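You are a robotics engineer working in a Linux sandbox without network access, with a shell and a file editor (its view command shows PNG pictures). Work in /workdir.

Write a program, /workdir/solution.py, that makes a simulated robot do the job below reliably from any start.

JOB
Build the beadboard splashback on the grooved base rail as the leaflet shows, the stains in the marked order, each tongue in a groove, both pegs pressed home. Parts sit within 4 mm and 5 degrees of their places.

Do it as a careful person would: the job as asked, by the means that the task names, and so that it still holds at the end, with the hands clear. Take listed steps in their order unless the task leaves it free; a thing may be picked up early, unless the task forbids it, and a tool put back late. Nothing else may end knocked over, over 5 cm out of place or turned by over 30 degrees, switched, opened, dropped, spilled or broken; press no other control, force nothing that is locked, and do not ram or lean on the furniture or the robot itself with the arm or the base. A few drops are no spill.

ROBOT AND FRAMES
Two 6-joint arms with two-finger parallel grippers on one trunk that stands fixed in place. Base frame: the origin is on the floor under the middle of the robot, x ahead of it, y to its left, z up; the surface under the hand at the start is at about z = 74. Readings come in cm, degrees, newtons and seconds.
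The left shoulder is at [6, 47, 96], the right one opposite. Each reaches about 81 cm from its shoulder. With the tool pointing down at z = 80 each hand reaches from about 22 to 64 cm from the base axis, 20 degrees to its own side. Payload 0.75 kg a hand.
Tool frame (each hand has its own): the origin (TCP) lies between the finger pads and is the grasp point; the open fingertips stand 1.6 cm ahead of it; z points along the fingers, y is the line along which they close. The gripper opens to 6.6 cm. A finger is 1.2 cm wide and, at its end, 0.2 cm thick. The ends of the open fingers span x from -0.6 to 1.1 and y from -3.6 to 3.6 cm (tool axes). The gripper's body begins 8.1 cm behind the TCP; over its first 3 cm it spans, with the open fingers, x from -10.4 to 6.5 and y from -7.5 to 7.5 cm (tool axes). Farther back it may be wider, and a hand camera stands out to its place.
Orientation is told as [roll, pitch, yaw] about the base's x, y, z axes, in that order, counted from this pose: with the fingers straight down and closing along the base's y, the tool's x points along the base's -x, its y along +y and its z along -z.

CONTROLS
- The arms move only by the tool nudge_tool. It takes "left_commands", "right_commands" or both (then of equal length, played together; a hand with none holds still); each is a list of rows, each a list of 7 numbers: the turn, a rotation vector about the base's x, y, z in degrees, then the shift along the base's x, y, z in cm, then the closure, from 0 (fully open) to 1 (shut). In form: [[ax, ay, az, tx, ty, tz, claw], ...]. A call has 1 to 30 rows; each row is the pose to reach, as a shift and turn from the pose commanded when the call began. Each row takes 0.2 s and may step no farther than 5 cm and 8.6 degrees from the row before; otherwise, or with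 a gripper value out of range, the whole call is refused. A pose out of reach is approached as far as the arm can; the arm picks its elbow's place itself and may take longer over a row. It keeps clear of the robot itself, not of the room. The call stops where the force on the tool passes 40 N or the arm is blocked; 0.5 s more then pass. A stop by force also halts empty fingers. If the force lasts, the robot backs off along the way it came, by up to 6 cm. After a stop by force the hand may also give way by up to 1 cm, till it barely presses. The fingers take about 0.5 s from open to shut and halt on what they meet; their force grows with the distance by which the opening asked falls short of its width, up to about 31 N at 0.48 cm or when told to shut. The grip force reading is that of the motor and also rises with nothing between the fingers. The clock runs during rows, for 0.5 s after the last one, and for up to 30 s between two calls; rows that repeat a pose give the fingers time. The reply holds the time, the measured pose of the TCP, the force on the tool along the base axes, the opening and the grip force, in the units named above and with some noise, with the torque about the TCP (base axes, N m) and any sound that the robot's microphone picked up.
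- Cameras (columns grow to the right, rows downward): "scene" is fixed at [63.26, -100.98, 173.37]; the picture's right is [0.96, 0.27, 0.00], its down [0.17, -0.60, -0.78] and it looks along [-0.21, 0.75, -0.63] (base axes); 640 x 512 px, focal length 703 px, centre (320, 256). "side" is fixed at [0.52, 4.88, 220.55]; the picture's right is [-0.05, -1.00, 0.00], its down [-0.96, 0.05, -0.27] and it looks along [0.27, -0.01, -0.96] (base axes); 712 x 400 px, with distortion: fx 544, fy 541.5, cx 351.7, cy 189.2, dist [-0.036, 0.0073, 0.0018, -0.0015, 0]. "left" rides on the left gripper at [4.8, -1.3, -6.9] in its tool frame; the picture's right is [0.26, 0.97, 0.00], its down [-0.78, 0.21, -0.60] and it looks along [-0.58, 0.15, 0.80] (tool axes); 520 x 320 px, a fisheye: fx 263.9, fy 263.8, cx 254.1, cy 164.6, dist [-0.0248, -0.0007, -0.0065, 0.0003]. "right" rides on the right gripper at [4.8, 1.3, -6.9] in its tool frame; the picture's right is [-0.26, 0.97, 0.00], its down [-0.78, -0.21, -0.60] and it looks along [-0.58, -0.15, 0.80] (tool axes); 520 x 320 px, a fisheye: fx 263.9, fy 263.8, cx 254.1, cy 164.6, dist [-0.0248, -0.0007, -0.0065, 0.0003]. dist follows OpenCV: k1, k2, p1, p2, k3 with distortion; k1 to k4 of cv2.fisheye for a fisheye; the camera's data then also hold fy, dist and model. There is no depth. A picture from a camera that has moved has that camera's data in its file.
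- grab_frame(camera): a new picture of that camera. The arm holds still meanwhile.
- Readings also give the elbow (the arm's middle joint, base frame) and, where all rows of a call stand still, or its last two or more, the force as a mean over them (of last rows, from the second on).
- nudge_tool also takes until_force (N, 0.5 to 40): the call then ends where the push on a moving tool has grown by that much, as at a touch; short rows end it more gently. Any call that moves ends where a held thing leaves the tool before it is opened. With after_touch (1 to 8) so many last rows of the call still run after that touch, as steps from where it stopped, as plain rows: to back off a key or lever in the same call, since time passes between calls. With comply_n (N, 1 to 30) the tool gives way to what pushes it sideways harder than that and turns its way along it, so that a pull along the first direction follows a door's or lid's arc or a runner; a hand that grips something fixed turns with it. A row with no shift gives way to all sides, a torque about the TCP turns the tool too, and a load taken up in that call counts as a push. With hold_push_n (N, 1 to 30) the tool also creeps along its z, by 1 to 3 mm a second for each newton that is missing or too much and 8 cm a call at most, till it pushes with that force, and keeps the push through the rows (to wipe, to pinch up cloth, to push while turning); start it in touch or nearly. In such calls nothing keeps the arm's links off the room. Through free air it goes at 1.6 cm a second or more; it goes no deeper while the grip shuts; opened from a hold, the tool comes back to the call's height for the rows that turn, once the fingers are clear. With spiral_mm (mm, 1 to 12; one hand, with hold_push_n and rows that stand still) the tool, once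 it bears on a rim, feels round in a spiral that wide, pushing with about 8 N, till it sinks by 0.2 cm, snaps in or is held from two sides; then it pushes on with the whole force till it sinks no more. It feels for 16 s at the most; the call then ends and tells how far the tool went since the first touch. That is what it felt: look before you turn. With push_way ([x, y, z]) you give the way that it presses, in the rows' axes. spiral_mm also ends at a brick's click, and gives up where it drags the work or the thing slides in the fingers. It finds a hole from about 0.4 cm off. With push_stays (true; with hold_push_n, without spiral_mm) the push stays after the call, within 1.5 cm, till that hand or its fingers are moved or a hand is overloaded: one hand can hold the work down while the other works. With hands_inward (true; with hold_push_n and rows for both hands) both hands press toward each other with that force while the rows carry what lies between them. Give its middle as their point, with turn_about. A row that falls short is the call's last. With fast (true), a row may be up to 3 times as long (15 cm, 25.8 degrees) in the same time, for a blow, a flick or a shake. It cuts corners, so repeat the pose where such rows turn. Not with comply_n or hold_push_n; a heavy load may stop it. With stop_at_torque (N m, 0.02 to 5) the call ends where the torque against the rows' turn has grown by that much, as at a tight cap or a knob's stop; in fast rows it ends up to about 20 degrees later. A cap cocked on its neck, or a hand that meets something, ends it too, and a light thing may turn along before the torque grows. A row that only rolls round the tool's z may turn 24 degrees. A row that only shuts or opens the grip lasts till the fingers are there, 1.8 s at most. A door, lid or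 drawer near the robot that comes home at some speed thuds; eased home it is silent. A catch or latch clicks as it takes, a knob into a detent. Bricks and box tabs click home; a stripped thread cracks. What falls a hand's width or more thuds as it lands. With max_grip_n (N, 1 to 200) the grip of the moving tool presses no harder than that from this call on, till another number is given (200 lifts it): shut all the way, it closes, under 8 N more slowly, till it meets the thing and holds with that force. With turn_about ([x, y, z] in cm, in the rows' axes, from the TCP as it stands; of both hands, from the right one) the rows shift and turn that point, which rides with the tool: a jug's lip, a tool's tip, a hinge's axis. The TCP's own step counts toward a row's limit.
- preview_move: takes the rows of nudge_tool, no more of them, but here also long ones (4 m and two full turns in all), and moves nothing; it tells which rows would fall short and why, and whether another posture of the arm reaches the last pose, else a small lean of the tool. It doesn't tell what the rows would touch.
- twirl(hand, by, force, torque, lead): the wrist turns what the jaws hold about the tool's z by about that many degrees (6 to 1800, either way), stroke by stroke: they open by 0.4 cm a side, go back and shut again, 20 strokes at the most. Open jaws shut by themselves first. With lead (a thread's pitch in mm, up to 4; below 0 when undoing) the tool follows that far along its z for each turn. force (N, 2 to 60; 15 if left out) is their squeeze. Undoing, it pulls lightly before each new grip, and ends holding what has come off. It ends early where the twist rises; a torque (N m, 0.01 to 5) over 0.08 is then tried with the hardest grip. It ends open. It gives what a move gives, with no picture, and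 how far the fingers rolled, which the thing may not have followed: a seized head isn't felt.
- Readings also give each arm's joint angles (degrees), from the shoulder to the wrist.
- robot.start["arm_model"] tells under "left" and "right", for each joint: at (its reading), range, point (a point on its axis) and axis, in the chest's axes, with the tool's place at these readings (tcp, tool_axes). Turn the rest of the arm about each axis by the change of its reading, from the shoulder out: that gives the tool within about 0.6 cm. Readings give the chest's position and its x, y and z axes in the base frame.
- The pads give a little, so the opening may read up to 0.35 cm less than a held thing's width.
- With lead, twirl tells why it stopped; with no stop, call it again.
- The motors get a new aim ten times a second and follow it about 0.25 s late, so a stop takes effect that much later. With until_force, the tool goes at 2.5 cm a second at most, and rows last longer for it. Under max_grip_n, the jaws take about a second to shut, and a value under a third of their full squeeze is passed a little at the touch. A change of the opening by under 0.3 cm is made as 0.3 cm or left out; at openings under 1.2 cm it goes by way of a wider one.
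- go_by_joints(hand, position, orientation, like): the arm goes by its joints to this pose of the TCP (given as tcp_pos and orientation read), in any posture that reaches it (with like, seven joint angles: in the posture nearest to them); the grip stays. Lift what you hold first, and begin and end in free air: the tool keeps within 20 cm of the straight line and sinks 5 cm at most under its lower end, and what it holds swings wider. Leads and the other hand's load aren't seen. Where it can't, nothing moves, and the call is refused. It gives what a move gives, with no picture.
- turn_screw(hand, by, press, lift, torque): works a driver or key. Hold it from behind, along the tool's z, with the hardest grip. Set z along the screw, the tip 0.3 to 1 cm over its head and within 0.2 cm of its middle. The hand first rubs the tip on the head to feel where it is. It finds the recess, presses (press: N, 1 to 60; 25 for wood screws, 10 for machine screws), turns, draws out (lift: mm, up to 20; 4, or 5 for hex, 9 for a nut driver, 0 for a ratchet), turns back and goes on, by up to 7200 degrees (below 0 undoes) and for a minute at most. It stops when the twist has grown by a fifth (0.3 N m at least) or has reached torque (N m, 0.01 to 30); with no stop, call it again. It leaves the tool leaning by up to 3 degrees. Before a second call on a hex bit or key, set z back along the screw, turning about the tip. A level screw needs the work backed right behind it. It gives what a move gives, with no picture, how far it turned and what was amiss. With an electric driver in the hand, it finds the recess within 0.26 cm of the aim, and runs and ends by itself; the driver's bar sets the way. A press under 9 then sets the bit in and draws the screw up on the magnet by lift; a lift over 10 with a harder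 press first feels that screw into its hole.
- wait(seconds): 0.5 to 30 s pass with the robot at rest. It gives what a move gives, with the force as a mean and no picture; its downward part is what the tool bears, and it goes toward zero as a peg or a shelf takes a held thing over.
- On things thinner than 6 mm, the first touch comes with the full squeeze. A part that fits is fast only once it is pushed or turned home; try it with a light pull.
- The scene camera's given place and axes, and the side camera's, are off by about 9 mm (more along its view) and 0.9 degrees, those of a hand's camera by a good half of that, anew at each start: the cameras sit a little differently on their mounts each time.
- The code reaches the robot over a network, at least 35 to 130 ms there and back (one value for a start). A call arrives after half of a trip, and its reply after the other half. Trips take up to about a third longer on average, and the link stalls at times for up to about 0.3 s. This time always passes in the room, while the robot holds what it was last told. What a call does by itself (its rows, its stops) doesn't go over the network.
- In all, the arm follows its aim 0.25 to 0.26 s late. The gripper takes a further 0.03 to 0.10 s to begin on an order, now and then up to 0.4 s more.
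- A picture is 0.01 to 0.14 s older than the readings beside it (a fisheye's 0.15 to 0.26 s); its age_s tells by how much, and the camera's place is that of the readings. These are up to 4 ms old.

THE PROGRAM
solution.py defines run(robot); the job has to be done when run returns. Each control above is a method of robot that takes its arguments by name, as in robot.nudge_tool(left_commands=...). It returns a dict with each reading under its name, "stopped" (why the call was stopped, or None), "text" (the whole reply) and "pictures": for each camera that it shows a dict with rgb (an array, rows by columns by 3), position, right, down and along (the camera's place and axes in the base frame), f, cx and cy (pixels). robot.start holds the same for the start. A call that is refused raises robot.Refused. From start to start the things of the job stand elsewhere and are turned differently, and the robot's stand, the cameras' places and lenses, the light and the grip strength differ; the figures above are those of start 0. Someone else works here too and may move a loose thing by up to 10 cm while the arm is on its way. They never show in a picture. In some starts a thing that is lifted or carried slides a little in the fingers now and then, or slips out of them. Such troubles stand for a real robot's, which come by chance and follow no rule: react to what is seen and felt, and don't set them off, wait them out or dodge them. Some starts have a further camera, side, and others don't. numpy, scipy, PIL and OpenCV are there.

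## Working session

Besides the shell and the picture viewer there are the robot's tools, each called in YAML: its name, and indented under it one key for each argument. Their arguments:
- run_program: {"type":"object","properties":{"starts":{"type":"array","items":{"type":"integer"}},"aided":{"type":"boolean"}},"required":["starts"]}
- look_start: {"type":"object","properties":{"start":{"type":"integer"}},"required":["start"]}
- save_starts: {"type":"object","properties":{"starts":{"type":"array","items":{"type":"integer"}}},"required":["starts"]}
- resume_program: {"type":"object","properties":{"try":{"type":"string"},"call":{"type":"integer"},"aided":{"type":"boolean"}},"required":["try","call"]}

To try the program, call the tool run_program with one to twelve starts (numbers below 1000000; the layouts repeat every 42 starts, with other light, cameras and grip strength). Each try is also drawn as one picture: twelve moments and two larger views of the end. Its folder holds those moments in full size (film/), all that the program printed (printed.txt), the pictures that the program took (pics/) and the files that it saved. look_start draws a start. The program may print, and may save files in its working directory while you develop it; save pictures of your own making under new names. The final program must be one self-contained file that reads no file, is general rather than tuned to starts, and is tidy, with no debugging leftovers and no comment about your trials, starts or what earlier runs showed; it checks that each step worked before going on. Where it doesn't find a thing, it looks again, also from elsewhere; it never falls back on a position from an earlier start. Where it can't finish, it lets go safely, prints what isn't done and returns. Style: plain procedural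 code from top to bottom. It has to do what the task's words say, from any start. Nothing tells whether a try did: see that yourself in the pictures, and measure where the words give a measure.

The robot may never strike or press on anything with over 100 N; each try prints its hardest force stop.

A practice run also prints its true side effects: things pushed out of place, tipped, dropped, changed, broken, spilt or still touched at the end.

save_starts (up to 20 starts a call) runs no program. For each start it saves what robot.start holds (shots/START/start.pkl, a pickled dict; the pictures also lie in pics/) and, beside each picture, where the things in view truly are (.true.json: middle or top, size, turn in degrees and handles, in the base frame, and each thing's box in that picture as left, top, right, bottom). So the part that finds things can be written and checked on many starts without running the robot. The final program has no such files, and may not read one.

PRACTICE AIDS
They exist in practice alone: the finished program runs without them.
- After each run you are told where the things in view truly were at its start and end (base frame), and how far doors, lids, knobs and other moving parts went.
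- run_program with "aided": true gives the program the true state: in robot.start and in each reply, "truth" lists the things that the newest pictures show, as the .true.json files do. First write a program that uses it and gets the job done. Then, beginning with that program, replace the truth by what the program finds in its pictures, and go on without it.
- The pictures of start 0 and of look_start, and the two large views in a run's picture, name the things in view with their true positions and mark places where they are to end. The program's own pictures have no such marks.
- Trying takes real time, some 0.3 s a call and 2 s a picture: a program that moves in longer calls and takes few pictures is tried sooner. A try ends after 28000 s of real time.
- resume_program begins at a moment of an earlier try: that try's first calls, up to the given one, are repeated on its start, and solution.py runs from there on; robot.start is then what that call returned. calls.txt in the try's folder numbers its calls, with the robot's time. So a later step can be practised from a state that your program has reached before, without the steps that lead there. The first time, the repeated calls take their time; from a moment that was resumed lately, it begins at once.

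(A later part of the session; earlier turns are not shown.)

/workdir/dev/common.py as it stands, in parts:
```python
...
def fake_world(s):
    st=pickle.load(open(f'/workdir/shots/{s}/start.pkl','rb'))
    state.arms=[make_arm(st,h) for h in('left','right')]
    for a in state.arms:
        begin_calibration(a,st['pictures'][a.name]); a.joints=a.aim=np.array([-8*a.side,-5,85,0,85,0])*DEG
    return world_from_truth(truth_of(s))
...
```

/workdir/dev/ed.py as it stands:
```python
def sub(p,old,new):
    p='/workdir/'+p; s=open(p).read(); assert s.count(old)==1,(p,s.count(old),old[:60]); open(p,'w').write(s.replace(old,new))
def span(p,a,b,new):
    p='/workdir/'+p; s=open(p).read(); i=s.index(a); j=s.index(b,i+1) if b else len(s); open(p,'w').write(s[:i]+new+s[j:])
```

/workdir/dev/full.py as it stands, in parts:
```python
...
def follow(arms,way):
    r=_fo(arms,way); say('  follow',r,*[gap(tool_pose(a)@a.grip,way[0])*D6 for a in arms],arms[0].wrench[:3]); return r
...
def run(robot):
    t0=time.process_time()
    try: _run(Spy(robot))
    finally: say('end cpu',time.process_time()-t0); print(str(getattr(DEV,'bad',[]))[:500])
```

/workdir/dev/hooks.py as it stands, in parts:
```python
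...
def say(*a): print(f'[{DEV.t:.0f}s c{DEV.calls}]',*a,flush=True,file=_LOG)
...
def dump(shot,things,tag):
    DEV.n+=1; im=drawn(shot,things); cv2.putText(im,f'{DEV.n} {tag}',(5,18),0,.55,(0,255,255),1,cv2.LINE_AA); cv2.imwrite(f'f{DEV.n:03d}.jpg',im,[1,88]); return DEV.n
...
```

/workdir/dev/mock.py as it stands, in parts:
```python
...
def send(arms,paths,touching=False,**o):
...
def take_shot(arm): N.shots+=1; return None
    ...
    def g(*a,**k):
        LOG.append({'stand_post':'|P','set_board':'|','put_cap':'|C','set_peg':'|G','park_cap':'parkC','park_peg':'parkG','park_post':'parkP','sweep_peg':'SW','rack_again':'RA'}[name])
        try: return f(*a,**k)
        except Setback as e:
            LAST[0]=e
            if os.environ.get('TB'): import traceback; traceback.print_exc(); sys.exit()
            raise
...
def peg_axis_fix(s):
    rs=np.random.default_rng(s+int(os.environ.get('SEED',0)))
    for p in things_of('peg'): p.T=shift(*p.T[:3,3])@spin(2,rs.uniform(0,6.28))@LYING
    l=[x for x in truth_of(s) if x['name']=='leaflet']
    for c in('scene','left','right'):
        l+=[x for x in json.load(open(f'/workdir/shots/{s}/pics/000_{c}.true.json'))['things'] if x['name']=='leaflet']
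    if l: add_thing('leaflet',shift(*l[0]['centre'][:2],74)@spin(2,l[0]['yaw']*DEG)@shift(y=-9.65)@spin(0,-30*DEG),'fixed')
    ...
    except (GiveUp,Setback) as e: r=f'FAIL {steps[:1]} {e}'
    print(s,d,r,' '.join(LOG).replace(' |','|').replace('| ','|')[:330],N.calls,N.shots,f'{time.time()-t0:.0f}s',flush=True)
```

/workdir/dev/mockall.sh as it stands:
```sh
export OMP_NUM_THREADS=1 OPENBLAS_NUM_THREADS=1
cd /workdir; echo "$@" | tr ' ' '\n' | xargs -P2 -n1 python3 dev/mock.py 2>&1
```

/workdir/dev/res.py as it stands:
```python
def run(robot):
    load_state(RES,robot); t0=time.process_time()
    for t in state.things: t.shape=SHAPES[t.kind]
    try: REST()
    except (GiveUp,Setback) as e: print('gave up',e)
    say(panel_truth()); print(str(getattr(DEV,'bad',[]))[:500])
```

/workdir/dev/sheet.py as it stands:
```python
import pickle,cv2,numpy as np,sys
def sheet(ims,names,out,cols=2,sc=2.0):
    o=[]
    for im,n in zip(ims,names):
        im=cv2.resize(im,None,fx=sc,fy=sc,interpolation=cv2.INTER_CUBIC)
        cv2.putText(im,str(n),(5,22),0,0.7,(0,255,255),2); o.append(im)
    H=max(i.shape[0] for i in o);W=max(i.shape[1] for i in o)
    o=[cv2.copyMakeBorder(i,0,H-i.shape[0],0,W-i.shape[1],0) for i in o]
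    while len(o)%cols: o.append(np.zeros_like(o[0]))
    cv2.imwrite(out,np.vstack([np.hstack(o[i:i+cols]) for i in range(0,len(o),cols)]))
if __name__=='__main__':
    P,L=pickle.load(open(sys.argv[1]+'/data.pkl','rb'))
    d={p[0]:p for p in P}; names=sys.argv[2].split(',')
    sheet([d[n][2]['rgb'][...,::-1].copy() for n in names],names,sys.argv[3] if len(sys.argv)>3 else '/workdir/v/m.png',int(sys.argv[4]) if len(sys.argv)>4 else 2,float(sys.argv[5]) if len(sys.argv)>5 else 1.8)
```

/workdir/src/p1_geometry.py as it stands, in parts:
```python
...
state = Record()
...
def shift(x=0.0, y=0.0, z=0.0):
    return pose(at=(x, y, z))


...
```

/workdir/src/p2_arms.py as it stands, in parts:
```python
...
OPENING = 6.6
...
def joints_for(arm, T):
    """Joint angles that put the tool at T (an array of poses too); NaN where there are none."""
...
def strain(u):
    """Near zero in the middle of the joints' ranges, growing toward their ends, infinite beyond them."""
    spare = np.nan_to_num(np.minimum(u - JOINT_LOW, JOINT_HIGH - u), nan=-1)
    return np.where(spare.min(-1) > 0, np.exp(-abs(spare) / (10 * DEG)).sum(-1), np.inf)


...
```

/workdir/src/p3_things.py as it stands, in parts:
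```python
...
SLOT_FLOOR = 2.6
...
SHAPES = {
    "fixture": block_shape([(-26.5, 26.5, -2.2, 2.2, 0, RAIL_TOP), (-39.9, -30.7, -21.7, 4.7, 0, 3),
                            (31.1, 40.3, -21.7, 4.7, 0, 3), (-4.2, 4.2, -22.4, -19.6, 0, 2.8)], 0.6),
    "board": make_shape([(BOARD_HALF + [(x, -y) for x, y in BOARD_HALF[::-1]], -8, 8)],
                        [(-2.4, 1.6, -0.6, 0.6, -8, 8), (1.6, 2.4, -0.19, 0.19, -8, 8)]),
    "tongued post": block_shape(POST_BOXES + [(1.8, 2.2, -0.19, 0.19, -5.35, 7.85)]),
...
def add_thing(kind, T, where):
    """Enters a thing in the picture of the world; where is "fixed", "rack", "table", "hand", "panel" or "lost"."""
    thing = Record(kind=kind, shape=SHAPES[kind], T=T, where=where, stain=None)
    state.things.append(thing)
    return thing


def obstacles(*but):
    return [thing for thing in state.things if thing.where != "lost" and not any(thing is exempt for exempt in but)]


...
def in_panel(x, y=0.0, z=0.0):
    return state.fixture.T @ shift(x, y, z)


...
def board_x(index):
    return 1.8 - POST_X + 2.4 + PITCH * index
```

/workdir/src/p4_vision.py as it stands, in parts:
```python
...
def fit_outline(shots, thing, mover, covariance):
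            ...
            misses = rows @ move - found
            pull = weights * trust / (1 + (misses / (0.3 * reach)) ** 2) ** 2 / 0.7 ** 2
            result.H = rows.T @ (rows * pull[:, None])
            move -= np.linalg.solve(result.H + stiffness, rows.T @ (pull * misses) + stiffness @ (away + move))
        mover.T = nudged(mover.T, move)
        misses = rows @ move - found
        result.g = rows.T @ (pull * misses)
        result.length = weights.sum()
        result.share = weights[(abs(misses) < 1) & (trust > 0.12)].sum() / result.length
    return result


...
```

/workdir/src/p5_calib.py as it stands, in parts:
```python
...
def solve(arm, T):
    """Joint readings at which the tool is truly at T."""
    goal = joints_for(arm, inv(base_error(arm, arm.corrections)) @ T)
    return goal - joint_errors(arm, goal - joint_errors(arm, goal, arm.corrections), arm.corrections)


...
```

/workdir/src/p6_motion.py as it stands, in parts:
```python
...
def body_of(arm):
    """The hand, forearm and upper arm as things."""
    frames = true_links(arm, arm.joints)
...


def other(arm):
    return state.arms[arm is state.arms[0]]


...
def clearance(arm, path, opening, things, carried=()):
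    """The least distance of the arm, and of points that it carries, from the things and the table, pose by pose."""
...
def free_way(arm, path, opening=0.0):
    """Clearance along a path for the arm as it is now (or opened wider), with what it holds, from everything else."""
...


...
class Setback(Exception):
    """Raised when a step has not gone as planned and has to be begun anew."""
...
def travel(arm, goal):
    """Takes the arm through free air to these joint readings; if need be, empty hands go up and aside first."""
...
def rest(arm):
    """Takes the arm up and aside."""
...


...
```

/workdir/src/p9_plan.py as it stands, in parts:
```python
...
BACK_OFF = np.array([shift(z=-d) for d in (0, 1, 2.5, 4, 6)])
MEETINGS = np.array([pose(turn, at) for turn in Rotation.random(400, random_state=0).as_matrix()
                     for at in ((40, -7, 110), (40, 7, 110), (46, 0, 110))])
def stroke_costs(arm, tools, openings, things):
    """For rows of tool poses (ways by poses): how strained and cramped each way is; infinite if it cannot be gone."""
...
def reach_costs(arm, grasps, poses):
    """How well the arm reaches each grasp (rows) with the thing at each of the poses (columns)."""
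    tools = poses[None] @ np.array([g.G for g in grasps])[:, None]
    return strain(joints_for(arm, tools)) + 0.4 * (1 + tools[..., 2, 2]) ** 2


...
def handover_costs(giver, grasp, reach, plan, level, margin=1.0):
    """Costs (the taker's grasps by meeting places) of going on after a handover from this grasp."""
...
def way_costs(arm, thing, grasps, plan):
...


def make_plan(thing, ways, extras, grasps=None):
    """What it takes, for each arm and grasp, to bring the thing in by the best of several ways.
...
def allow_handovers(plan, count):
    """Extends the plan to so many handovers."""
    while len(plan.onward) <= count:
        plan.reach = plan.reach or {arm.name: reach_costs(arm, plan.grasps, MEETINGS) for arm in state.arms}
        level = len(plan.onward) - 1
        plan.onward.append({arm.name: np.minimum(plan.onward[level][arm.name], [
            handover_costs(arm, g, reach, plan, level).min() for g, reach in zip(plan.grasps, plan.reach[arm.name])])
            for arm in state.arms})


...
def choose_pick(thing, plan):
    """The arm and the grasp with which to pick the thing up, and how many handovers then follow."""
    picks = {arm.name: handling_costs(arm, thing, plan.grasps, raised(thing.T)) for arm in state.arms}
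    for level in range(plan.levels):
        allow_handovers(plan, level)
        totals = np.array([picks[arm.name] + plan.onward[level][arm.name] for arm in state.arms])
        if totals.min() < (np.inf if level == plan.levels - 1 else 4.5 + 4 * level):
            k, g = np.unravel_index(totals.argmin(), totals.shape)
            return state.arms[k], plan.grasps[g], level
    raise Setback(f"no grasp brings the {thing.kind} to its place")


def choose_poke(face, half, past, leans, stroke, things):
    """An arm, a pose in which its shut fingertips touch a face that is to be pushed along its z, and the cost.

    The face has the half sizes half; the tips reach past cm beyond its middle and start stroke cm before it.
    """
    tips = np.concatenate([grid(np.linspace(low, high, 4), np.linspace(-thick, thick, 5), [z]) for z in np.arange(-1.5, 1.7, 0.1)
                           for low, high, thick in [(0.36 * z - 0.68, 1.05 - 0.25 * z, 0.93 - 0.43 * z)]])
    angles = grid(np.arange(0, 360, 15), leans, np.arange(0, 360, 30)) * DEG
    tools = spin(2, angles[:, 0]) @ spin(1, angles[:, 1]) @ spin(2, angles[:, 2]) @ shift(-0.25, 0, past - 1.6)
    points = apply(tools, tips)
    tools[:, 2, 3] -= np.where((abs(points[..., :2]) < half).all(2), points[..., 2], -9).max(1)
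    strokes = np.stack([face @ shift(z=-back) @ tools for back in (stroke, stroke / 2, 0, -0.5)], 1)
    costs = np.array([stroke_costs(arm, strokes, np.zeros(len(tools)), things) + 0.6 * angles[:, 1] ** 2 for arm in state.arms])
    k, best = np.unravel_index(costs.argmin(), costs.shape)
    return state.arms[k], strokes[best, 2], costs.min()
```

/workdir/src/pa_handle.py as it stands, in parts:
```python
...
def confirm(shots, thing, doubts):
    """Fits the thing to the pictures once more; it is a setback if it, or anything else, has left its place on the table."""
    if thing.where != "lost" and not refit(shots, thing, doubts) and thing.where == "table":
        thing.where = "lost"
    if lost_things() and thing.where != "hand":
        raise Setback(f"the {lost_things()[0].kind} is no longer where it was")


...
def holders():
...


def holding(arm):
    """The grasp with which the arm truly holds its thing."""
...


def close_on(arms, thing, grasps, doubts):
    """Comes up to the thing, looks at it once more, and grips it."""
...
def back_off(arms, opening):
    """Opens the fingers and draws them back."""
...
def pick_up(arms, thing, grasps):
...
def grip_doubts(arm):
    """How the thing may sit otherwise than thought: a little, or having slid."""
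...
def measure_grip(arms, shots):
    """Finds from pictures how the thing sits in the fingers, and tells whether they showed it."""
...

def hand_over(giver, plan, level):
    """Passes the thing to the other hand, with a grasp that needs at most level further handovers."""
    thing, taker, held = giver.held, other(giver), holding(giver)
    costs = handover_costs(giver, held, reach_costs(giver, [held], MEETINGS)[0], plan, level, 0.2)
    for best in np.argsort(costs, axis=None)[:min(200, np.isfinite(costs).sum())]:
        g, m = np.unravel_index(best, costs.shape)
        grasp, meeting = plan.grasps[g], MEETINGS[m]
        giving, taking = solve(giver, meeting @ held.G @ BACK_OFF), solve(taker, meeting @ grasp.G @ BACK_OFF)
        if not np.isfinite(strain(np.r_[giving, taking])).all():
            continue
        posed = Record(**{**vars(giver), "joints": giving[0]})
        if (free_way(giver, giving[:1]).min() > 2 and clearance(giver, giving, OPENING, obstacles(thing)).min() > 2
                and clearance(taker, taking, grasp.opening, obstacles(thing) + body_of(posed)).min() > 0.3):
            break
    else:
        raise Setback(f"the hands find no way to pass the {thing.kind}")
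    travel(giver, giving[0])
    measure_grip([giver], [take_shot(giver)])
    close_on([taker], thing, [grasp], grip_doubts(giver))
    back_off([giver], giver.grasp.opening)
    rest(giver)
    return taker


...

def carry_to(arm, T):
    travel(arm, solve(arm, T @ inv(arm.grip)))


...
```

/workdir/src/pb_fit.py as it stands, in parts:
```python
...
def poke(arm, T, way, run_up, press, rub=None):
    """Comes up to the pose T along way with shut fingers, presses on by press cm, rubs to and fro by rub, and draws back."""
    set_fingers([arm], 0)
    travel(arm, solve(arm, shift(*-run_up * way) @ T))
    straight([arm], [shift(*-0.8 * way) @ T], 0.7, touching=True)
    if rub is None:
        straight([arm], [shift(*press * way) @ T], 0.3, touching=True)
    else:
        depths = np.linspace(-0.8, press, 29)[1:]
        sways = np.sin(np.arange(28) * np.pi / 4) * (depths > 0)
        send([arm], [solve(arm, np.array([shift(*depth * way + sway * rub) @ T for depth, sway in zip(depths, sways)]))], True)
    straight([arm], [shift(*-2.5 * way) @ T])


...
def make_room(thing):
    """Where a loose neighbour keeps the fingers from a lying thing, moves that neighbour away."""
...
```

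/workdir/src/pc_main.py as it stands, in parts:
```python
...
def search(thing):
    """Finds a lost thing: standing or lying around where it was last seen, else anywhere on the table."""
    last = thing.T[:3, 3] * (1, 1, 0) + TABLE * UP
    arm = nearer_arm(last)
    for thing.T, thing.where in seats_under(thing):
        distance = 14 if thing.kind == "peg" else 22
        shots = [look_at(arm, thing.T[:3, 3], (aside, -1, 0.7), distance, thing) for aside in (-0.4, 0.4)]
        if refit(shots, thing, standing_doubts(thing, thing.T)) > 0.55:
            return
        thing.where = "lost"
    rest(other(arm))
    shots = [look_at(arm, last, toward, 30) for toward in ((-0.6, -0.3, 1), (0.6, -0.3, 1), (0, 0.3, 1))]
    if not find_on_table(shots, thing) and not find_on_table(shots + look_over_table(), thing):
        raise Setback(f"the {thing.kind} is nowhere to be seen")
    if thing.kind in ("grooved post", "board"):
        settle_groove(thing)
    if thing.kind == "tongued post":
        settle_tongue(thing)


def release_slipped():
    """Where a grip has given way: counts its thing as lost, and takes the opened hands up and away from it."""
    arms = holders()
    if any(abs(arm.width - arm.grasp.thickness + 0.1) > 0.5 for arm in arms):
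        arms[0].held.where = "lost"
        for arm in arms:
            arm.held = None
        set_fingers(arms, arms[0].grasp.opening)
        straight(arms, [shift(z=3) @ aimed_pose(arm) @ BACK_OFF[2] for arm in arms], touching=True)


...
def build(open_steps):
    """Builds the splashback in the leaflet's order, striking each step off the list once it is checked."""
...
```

View /workdir/v/m.png

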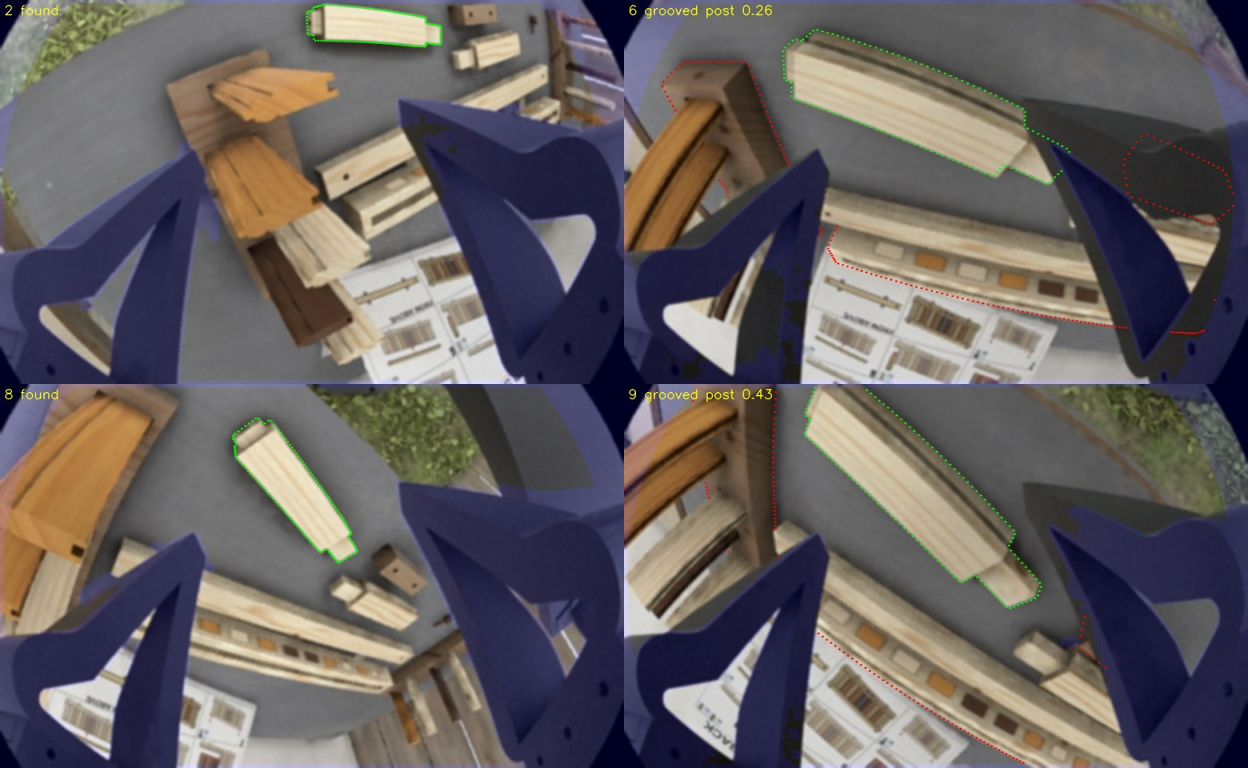

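```bash
cd /workdir; cat > /tmp/e6.py <<'EOF'
exec(open('/workdir/dev/ed.py').read())
sub('src/p4_vision.py','''        result.share = weights[(abs(misses) < 1) & (trust > 0.12)].sum() / result.length''','''        near = abs(misses) < np.clip(0.1 * norm(rows[:, :3], axis=1), 1, 1.6)
        result.share = weights[near & (trust > 0.12)].sum() / result.length''')
sub('src/p3_things.py','where=where, stain=None)','where=where, stain=None, stayed=False)')
sub('src/pa_handle.py','and thing.where == "table":\n        thing.where = "lost"','and thing.where == "table" and not thing.stayed:\n        thing.where = "lost"')
sub('src/pc_main.py','''    if thing.kind in ("grooved post", "board"):
        settle_groove''','''    thing.stayed = norm(thing.T[:2, 3] - last[:2]) < 0.5
    if thing.kind in ("grooved post", "board"):
        settle_groove''')
sub('src/p9_plan.py','''    tools = poses[None] @ np.array([g.G for g in grasps])[:, None]
    return strain(joints_for(arm, tools)) + 0.4 * (1 + tools[..., 2, 2]) ** 2''','''    return np.array([strain(joints_for(arm, tools)) + 0.4 * (1 + tools[:, 2, 2]) ** 2 for tools in (poses @ g.G for g in grasps)])''')
sub('dev/full.py',"say('end cpu',time.process_time()-t0)","say('end cpu',time.process_time()-t0,'rss',__import__('resource').getrusage(0).ru_maxrss//1024)")
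sub('dev/mock.py',"f'{time.time()-t0:.0f}s'","f'{time.time()-t0:.0f}s',__import__('resource').getrusage(0).ru_maxrss//1024")
sub('dev/res.py','t.shape=SHAPES[t.kind]',"t.shape=SHAPES[t.kind]; t.stayed=getattr(t,'stayed',False)")
EOF
python3 /tmp/e6.py; sleep 100; cat /tmp/mock1.txt; dev/mockall.sh 24 32 8 6; free -m
```

```text
2 (10, -10) OK parkC r parkG r SW r sw[ 0. -7.] RA parkG r|P r l|l g3|l g3|l r g6|r g6|l r|r|r|r|l r g3|r|P r l r|C lr|G l|G r 465 102 73s
41 (0, 10) OK parkC parkP l parkP r l parkG l|P l r l|l|l|l|r g10|l|r g3|r|r|l r g3|r|P l r|C lr|G l|G r 432 94 81s
24 (10, 5) FAIL [6] a pose is out of reach parkG l parkG r|P l r l|l|l|l g3|r !the hands find no way to pass the board!|g15|l g3|r g15 !a pose is out of reach!|!a pose is out of reach!|!a pose is out of reach!|!a pose is out of reach!|!a pose is out of reach!|!a pose is out of reach!|!a pose is out of reach!|!a pose is out of reach!|!a pose is out of reach!| 254 43 61s 189
32 (10, 10) OK parkC l parkG l|P l r l|l|l|l|r l g3|l r g15|r !the hands find no way to pass the board!|g15 !a pose is out of reach!||r g10|r g10|l r g3|r|P l r|C lr|G l|G parkG l r 461 98 101s 187
8 (5, 5) OK SW l r l sw[-11.   8.] RA r l parkG l SW r l sw[-1.  7.] sw[-8.  9.] RA r parkG l|P l r l|l|l|l|r g15|l g3|r g3|r|r|l r g3|r|P l r|C lr|G l|G r 535 116 81s 234
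6 (0, 0) OK parkC parkP l parkP r l parkG r|P r l|l|l|l|r|l g3|r|r|r|l r g3|r|P l r|C lr|G l|G r 424 92 73s 256
               total        used        free      shared  buff/cache   available
Mem:            3984         376        3487          13         347        3608
Swap:              0           0           0
```

```bash
cd /workdir; cat > dev/t33.py <<'EOF'
__name__='x'
exec(open('/workdir/dev/mock.py').read())
import traceback
s=int(sys.argv[1]); d=fake_world(s); peg_axis_fix(s); state.robot=R
for a in state.arms: a.want=None
_sb=set_board; n=0
def set_board(b,i):
    global n
    try: _sb(b,i)
    except Setback as e:
        print(i,b.stain,(inv(state.fixture.T)@b.T)[:3,3],e,[f'{x.name}:{x.lineno}' for x in traceback.extract_tb(e.__traceback__)[1:]]); n+=1
        state.robot=None; pickle.dump(state,open(f'/tmp/st{s}_{n}.pkl','wb')); state.robot=R
        if n>=3: sys.exit()
        raise
build(list(range(15)))
EOF
export OMP_NUM_THREADS=1; python3 dev/t33.py 24 & python3 dev/t33.py 32; wait
```

```text
3 honey [ 34.5 -19.7  13. ] the hands find no way to pass the board ['g:46', 'set_board:133', 'fetch:146', 'hand_over:128']
5 walnut [17.3  0.  10.5] a pose is out of reach ['g:46', 'set_board:135', 'push_board:120', 'poke:71', 'send:7']
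5 walnut [17.3  0.  10.5] a pose is out of reach ['g:46', 'set_board:135', 'push_board:120', 'poke:71', 'send:7']
5 walnut [36.9 -2.9 13. ] the hands find no way to pass the board ['g:46', 'set_board:133', 'fetch:146', 'hand_over:128']
5 walnut [ 6.3  0.  10.6] a pose is out of reach ['g:46', 'set_board:135', 'push_board:120', 'poke:71', 'send:7']
```

```bash
cd /workdir; cat > /tmp/e7.py <<'EOF'
exec(open('/workdir/dev/ed.py').read())
sub('src/pa_handle.py','''    for best in np.argsort(costs, axis=None)[:min(200, np.isfinite(costs).sum())]:''','''    costs += 0.05 * np.argsort(np.argsort(costs, 1), 1)
    for best in np.argsort(costs, axis=None)[:min(600, np.isfinite(costs).sum())]:''')
sub('src/pb_fit.py','''        send([arm], [solve(arm, np.array([shift(*depth * way + sway * rub) @ T for depth, sway in zip(depths, sways)]))], True)
''','''        path = solve(arm, np.array([shift(*depth * way + sway * rub) @ T for depth, sway in zip(depths, sways)]))
        send([arm], [path[np.isfinite(strain(path))]], True)
''')
sub('src/p9_plan.py','''    costs = np.array([stroke_costs(arm, strokes, np.zeros(len(tools)), things) + 0.6 * angles[:, 1] ** 2 for arm in state.arms])''','''    costs = np.array([stroke_costs(arm, strokes, np.zeros(len(tools)), things) + 0.6 * angles[:, 1] ** 2
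                      + np.minimum(strain(solve(arm, face @ shift(z=2.5) @ tools)), 3) for arm in state.arms])''')
EOF
python3 /tmp/e7.py; dev/mockall.sh 24 32
```

```text
24 (10, 5) OK parkG l parkG r|P l r l|l|l|l g3|r !the hands find no way to pass the board!|g15|l g3|r g15|r g10|r g3|l r g3|r|P l r|C lr|G l|G r 414 91 62s 192
32 (10, 10) OK parkC l parkG l|P l r l|l|l|l|r l g3|l r g15|r !the hands find no way to pass the board!|g15|r g10|r g10|l r g3|r|P l r|C lr|G l|G parkG l r 455 98 100s 188
```

```bash
cd /workdir; cat > dev/t34.py <<'EOF'
exec(open('/workdir/dev/common.py').read())
from collections import Counter
for f,index in(('24_1',3),('32_1',5)):
    vars(state).update(vars(pickle.load(open(f'/tmp/st{f}.pkl','rb'))))
    giver=holders()[0]; thing=giver.held; taker=other(giver); held=holding(giver)
    goal = in_panel(board_x(index), 0, SLOT_FLOOR + 8)
    gaps = [1.4] + [space for space in (3, 6, 10, 15) if board_x(index) + space < 21.5]
    ways = [np.array([goal @ shift(space + x, 0, height) for x, height in ((0, -0.1), (0, 0.9), (0, 2.3), (1, 5))]) for space in gaps]
    plan=make_plan(thing,ways,0.15*np.array(gaps)); allow_handovers(plan,1)
    costs = handover_costs(giver, held, reach_costs(giver, [held], MEETINGS)[0], plan, 0, 0.2)
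    print(held.G[:3,3],held.G[:3,2],held.G[:3,0],np.isfinite(costs).sum(),np.isfinite(costs).any(1).sum(),costs.min())
    C=Counter(); costs += 0.05 * np.argsort(np.argsort(costs, 1), 1)
    for best in np.argsort(costs, axis=None)[:min(600, np.isfinite(costs).sum())]:
        g, m = np.unravel_index(best, costs.shape)
        grasp, meeting = plan.grasps[g], MEETINGS[m]
        giving, taking = solve(giver, meeting @ held.G @ BACK_OFF), solve(taker, meeting @ grasp.G @ BACK_OFF)
        if not np.isfinite(strain(np.r_[giving, taking])).all(): C[g,'reach']+=1; continue
        posed = Record(**{**vars(giver), "joints": giving[0]})
        C[g,bool(free_way(giver, giving[:1]).min() > 2),bool(clearance(giver, giving, OPENING, obstacles(thing)).min() > 2),round(float(clearance(taker, taking, grasp.opening, obstacles(thing) + body_of(posed)).min()),0)]+=1
    print(C.most_common(12)); print([(plan.grasps[g].G[:3,3],plan.grasps[g].G[:3,2]) for g in np.nonzero(np.isfinite(costs).any(1))[0][:3]])
EOF
python3 dev/t34.py | cut -c1-900
```

```text
[-0.   -0.58  6.89] [ 0.    0.87 -0.5 ] [-0.    0.5   0.87] 0 0 inf
[]
[]
[-0.13 -0.    1.99] [-0.71  0.   -0.71] [ 0.71  0.   -0.71] 69 1 11.637878589772455
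[((np.int64(106), True, True, 0.0), 55), ((np.int64(106), 'reach'), 12), ((np.int64(106), True, False, 0.0), 2)]
[(array([-0.  , -1.37, -2.32]), array([ 0.  ,  0.97, -0.26]))]
```

```bash
cd /workdir; cat > /tmp/e8.py <<'EOF'
exec(open('/workdir/dev/ed.py').read())
span('src/pa_handle.py','def hand_over(','def carry_to','''def choose_meeting(giver, plan, level, to_beat):
    """The taker's grasp and the giver's joint readings for a handover, with at most level more to follow; or None."""
    thing, taker, held = giver.held, other(giver), holding(giver)
    allow_handovers(plan, level)
    costs = handover_costs(giver, held, reach_costs(giver, [held], MEETINGS)[0], plan, level, 0.2)
    costs[costs >= to_beat] = np.inf
    costs += 0.05 * np.argsort(np.argsort(costs, 1), 1)
    for best in np.argsort(costs, axis=None)[:min(600, np.isfinite(costs).sum())]:
        g, m = np.unravel_index(best, costs.shape)
        grasp, meeting = plan.grasps[g], MEETINGS[m]
        giving, taking = solve(giver, meeting @ held.G @ BACK_OFF), solve(taker, meeting @ grasp.G @ BACK_OFF)
        if not np.isfinite(strain(np.r_[giving, taking])).all():
            continue
        posed = Record(**{**vars(giver), "joints": giving[0]})
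        if (free_way(giver, giving[:1]).min() > 2 and clearance(giver, giving, OPENING, obstacles(thing)).min() > 2
                and clearance(taker, taking, grasp.opening, obstacles(thing) + body_of(posed)).min() > 0.3):
            return grasp, giving[0]
    return None


def hand_over(giver, grasp, joints):
    """Holds the thing out at these joint readings, and has the other hand take it with this grasp."""
    travel(giver, joints)
    measure_grip([giver], [take_shot(giver)])
    close_on([other(giver)], giver.held, [grasp], grip_doubts(giver))
    back_off([giver], giver.grasp.opening)
    rest(giver)


def fetch(thing, plan):
    """Gets the thing into a hand that can bring it in; returns that arm and the best way in for it."""
    if thing.where != "hand":
        make_room(thing)
        arm, grasp = choose_pick(thing, plan)
        rest(other(arm))
        pick_up([arm], thing, [grasp])
    for left in range(plan.levels)[::-1]:
        arm = holders()[0]
        costs = way_costs(arm, thing, [holding(arm)], plan)
        meeting = choose_meeting(arm, plan, left - 1, costs.min() - 1) if left and costs.min() > 5 else None
        if meeting is None:
            break
        hand_over(arm, *meeting)
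    if np.isinf(costs.min()):
        raise Setback(f"the {thing.kind} cannot be brought in as it is held")
    return arm, plan.ways[costs.argmin()]


''')
sub('src/p9_plan.py','''    while len(plan.onward) <= count:
        plan.reach = plan.reach or {arm.name: reach_costs(arm, plan.grasps, MEETINGS) for arm in state.arms}
''','''    plan.reach = plan.reach or {arm.name: reach_costs(arm, plan.grasps, MEETINGS) for arm in state.arms}
    while len(plan.onward) <= count:
''')
sub('src/p9_plan.py','''pick the thing up, and how many handovers then follow."""''','''pick the thing up."""''')
sub('src/p9_plan.py','''        allow_handovers(plan, level)
        totals''','''        if level:
            allow_handovers(plan, level)
        totals''')
sub('src/p9_plan.py','return state.arms[k], plan.grasps[g], level','return state.arms[k], plan.grasps[g]')
sub('src/pc_main.py','''    arms = holders()
    if any(abs(arm.width''','''    arms = holders()
    firm = [arm for arm in arms if abs(arm.width - arm.grasp.thickness + 0.1) < 0.5]
    if firm and firm != arms and arms[0].held.kind != "cap":
        back_off([other(firm[0])], OPENING)
    elif any(abs(arm.width''')
sub('src/pc_main.py','''    firm = [arm for arm in arms if abs(arm.width - arm.grasp.thickness + 0.1) < 0.5]
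    if firm and firm != arms and arms[0].held.kind != "cap":
        back_off([other(firm[0])], OPENING)
    elif any(abs(arm.width''','''    if any(abs(arm.width''')
EOF
python3 /tmp/e8.py; dev/mockall.sh 24 32 0 8; dev/mk.sh dev/full.py
```

```text
24 (10, 5) OK parkG l parkG r|P l r l|l|l|l g3|r g15|l g3|r g15|r g10|r g3|l r g3|r|P l r|C lr|G l|G r 414 91 65s 189
32 (10, 10) OK parkC l parkG l|P l r l|l|l|l|r l g3|l r g15|r g15|r g10|r g10|l r g3|r|P l r|C lr|G l|G parkG l r 455 98 99s 186
0 (0, 0) OK parkG l parkG r|P r l|l|l|l|r|l g3|r|r|r|l r g3|r|P l r|C lr|G l|G r 403 88 59s 256
8 (5, 5) OK SW l r l sw[-11.   8.] RA r l parkG l SW r l sw[-1.  7.] sw[-8. 10.] RA r parkG l|P l r l|l|l|l|r g15|l g3|r g3|r|r|l r g3|r|P l r|C lr|G l|G r 533 116 68s 234
```

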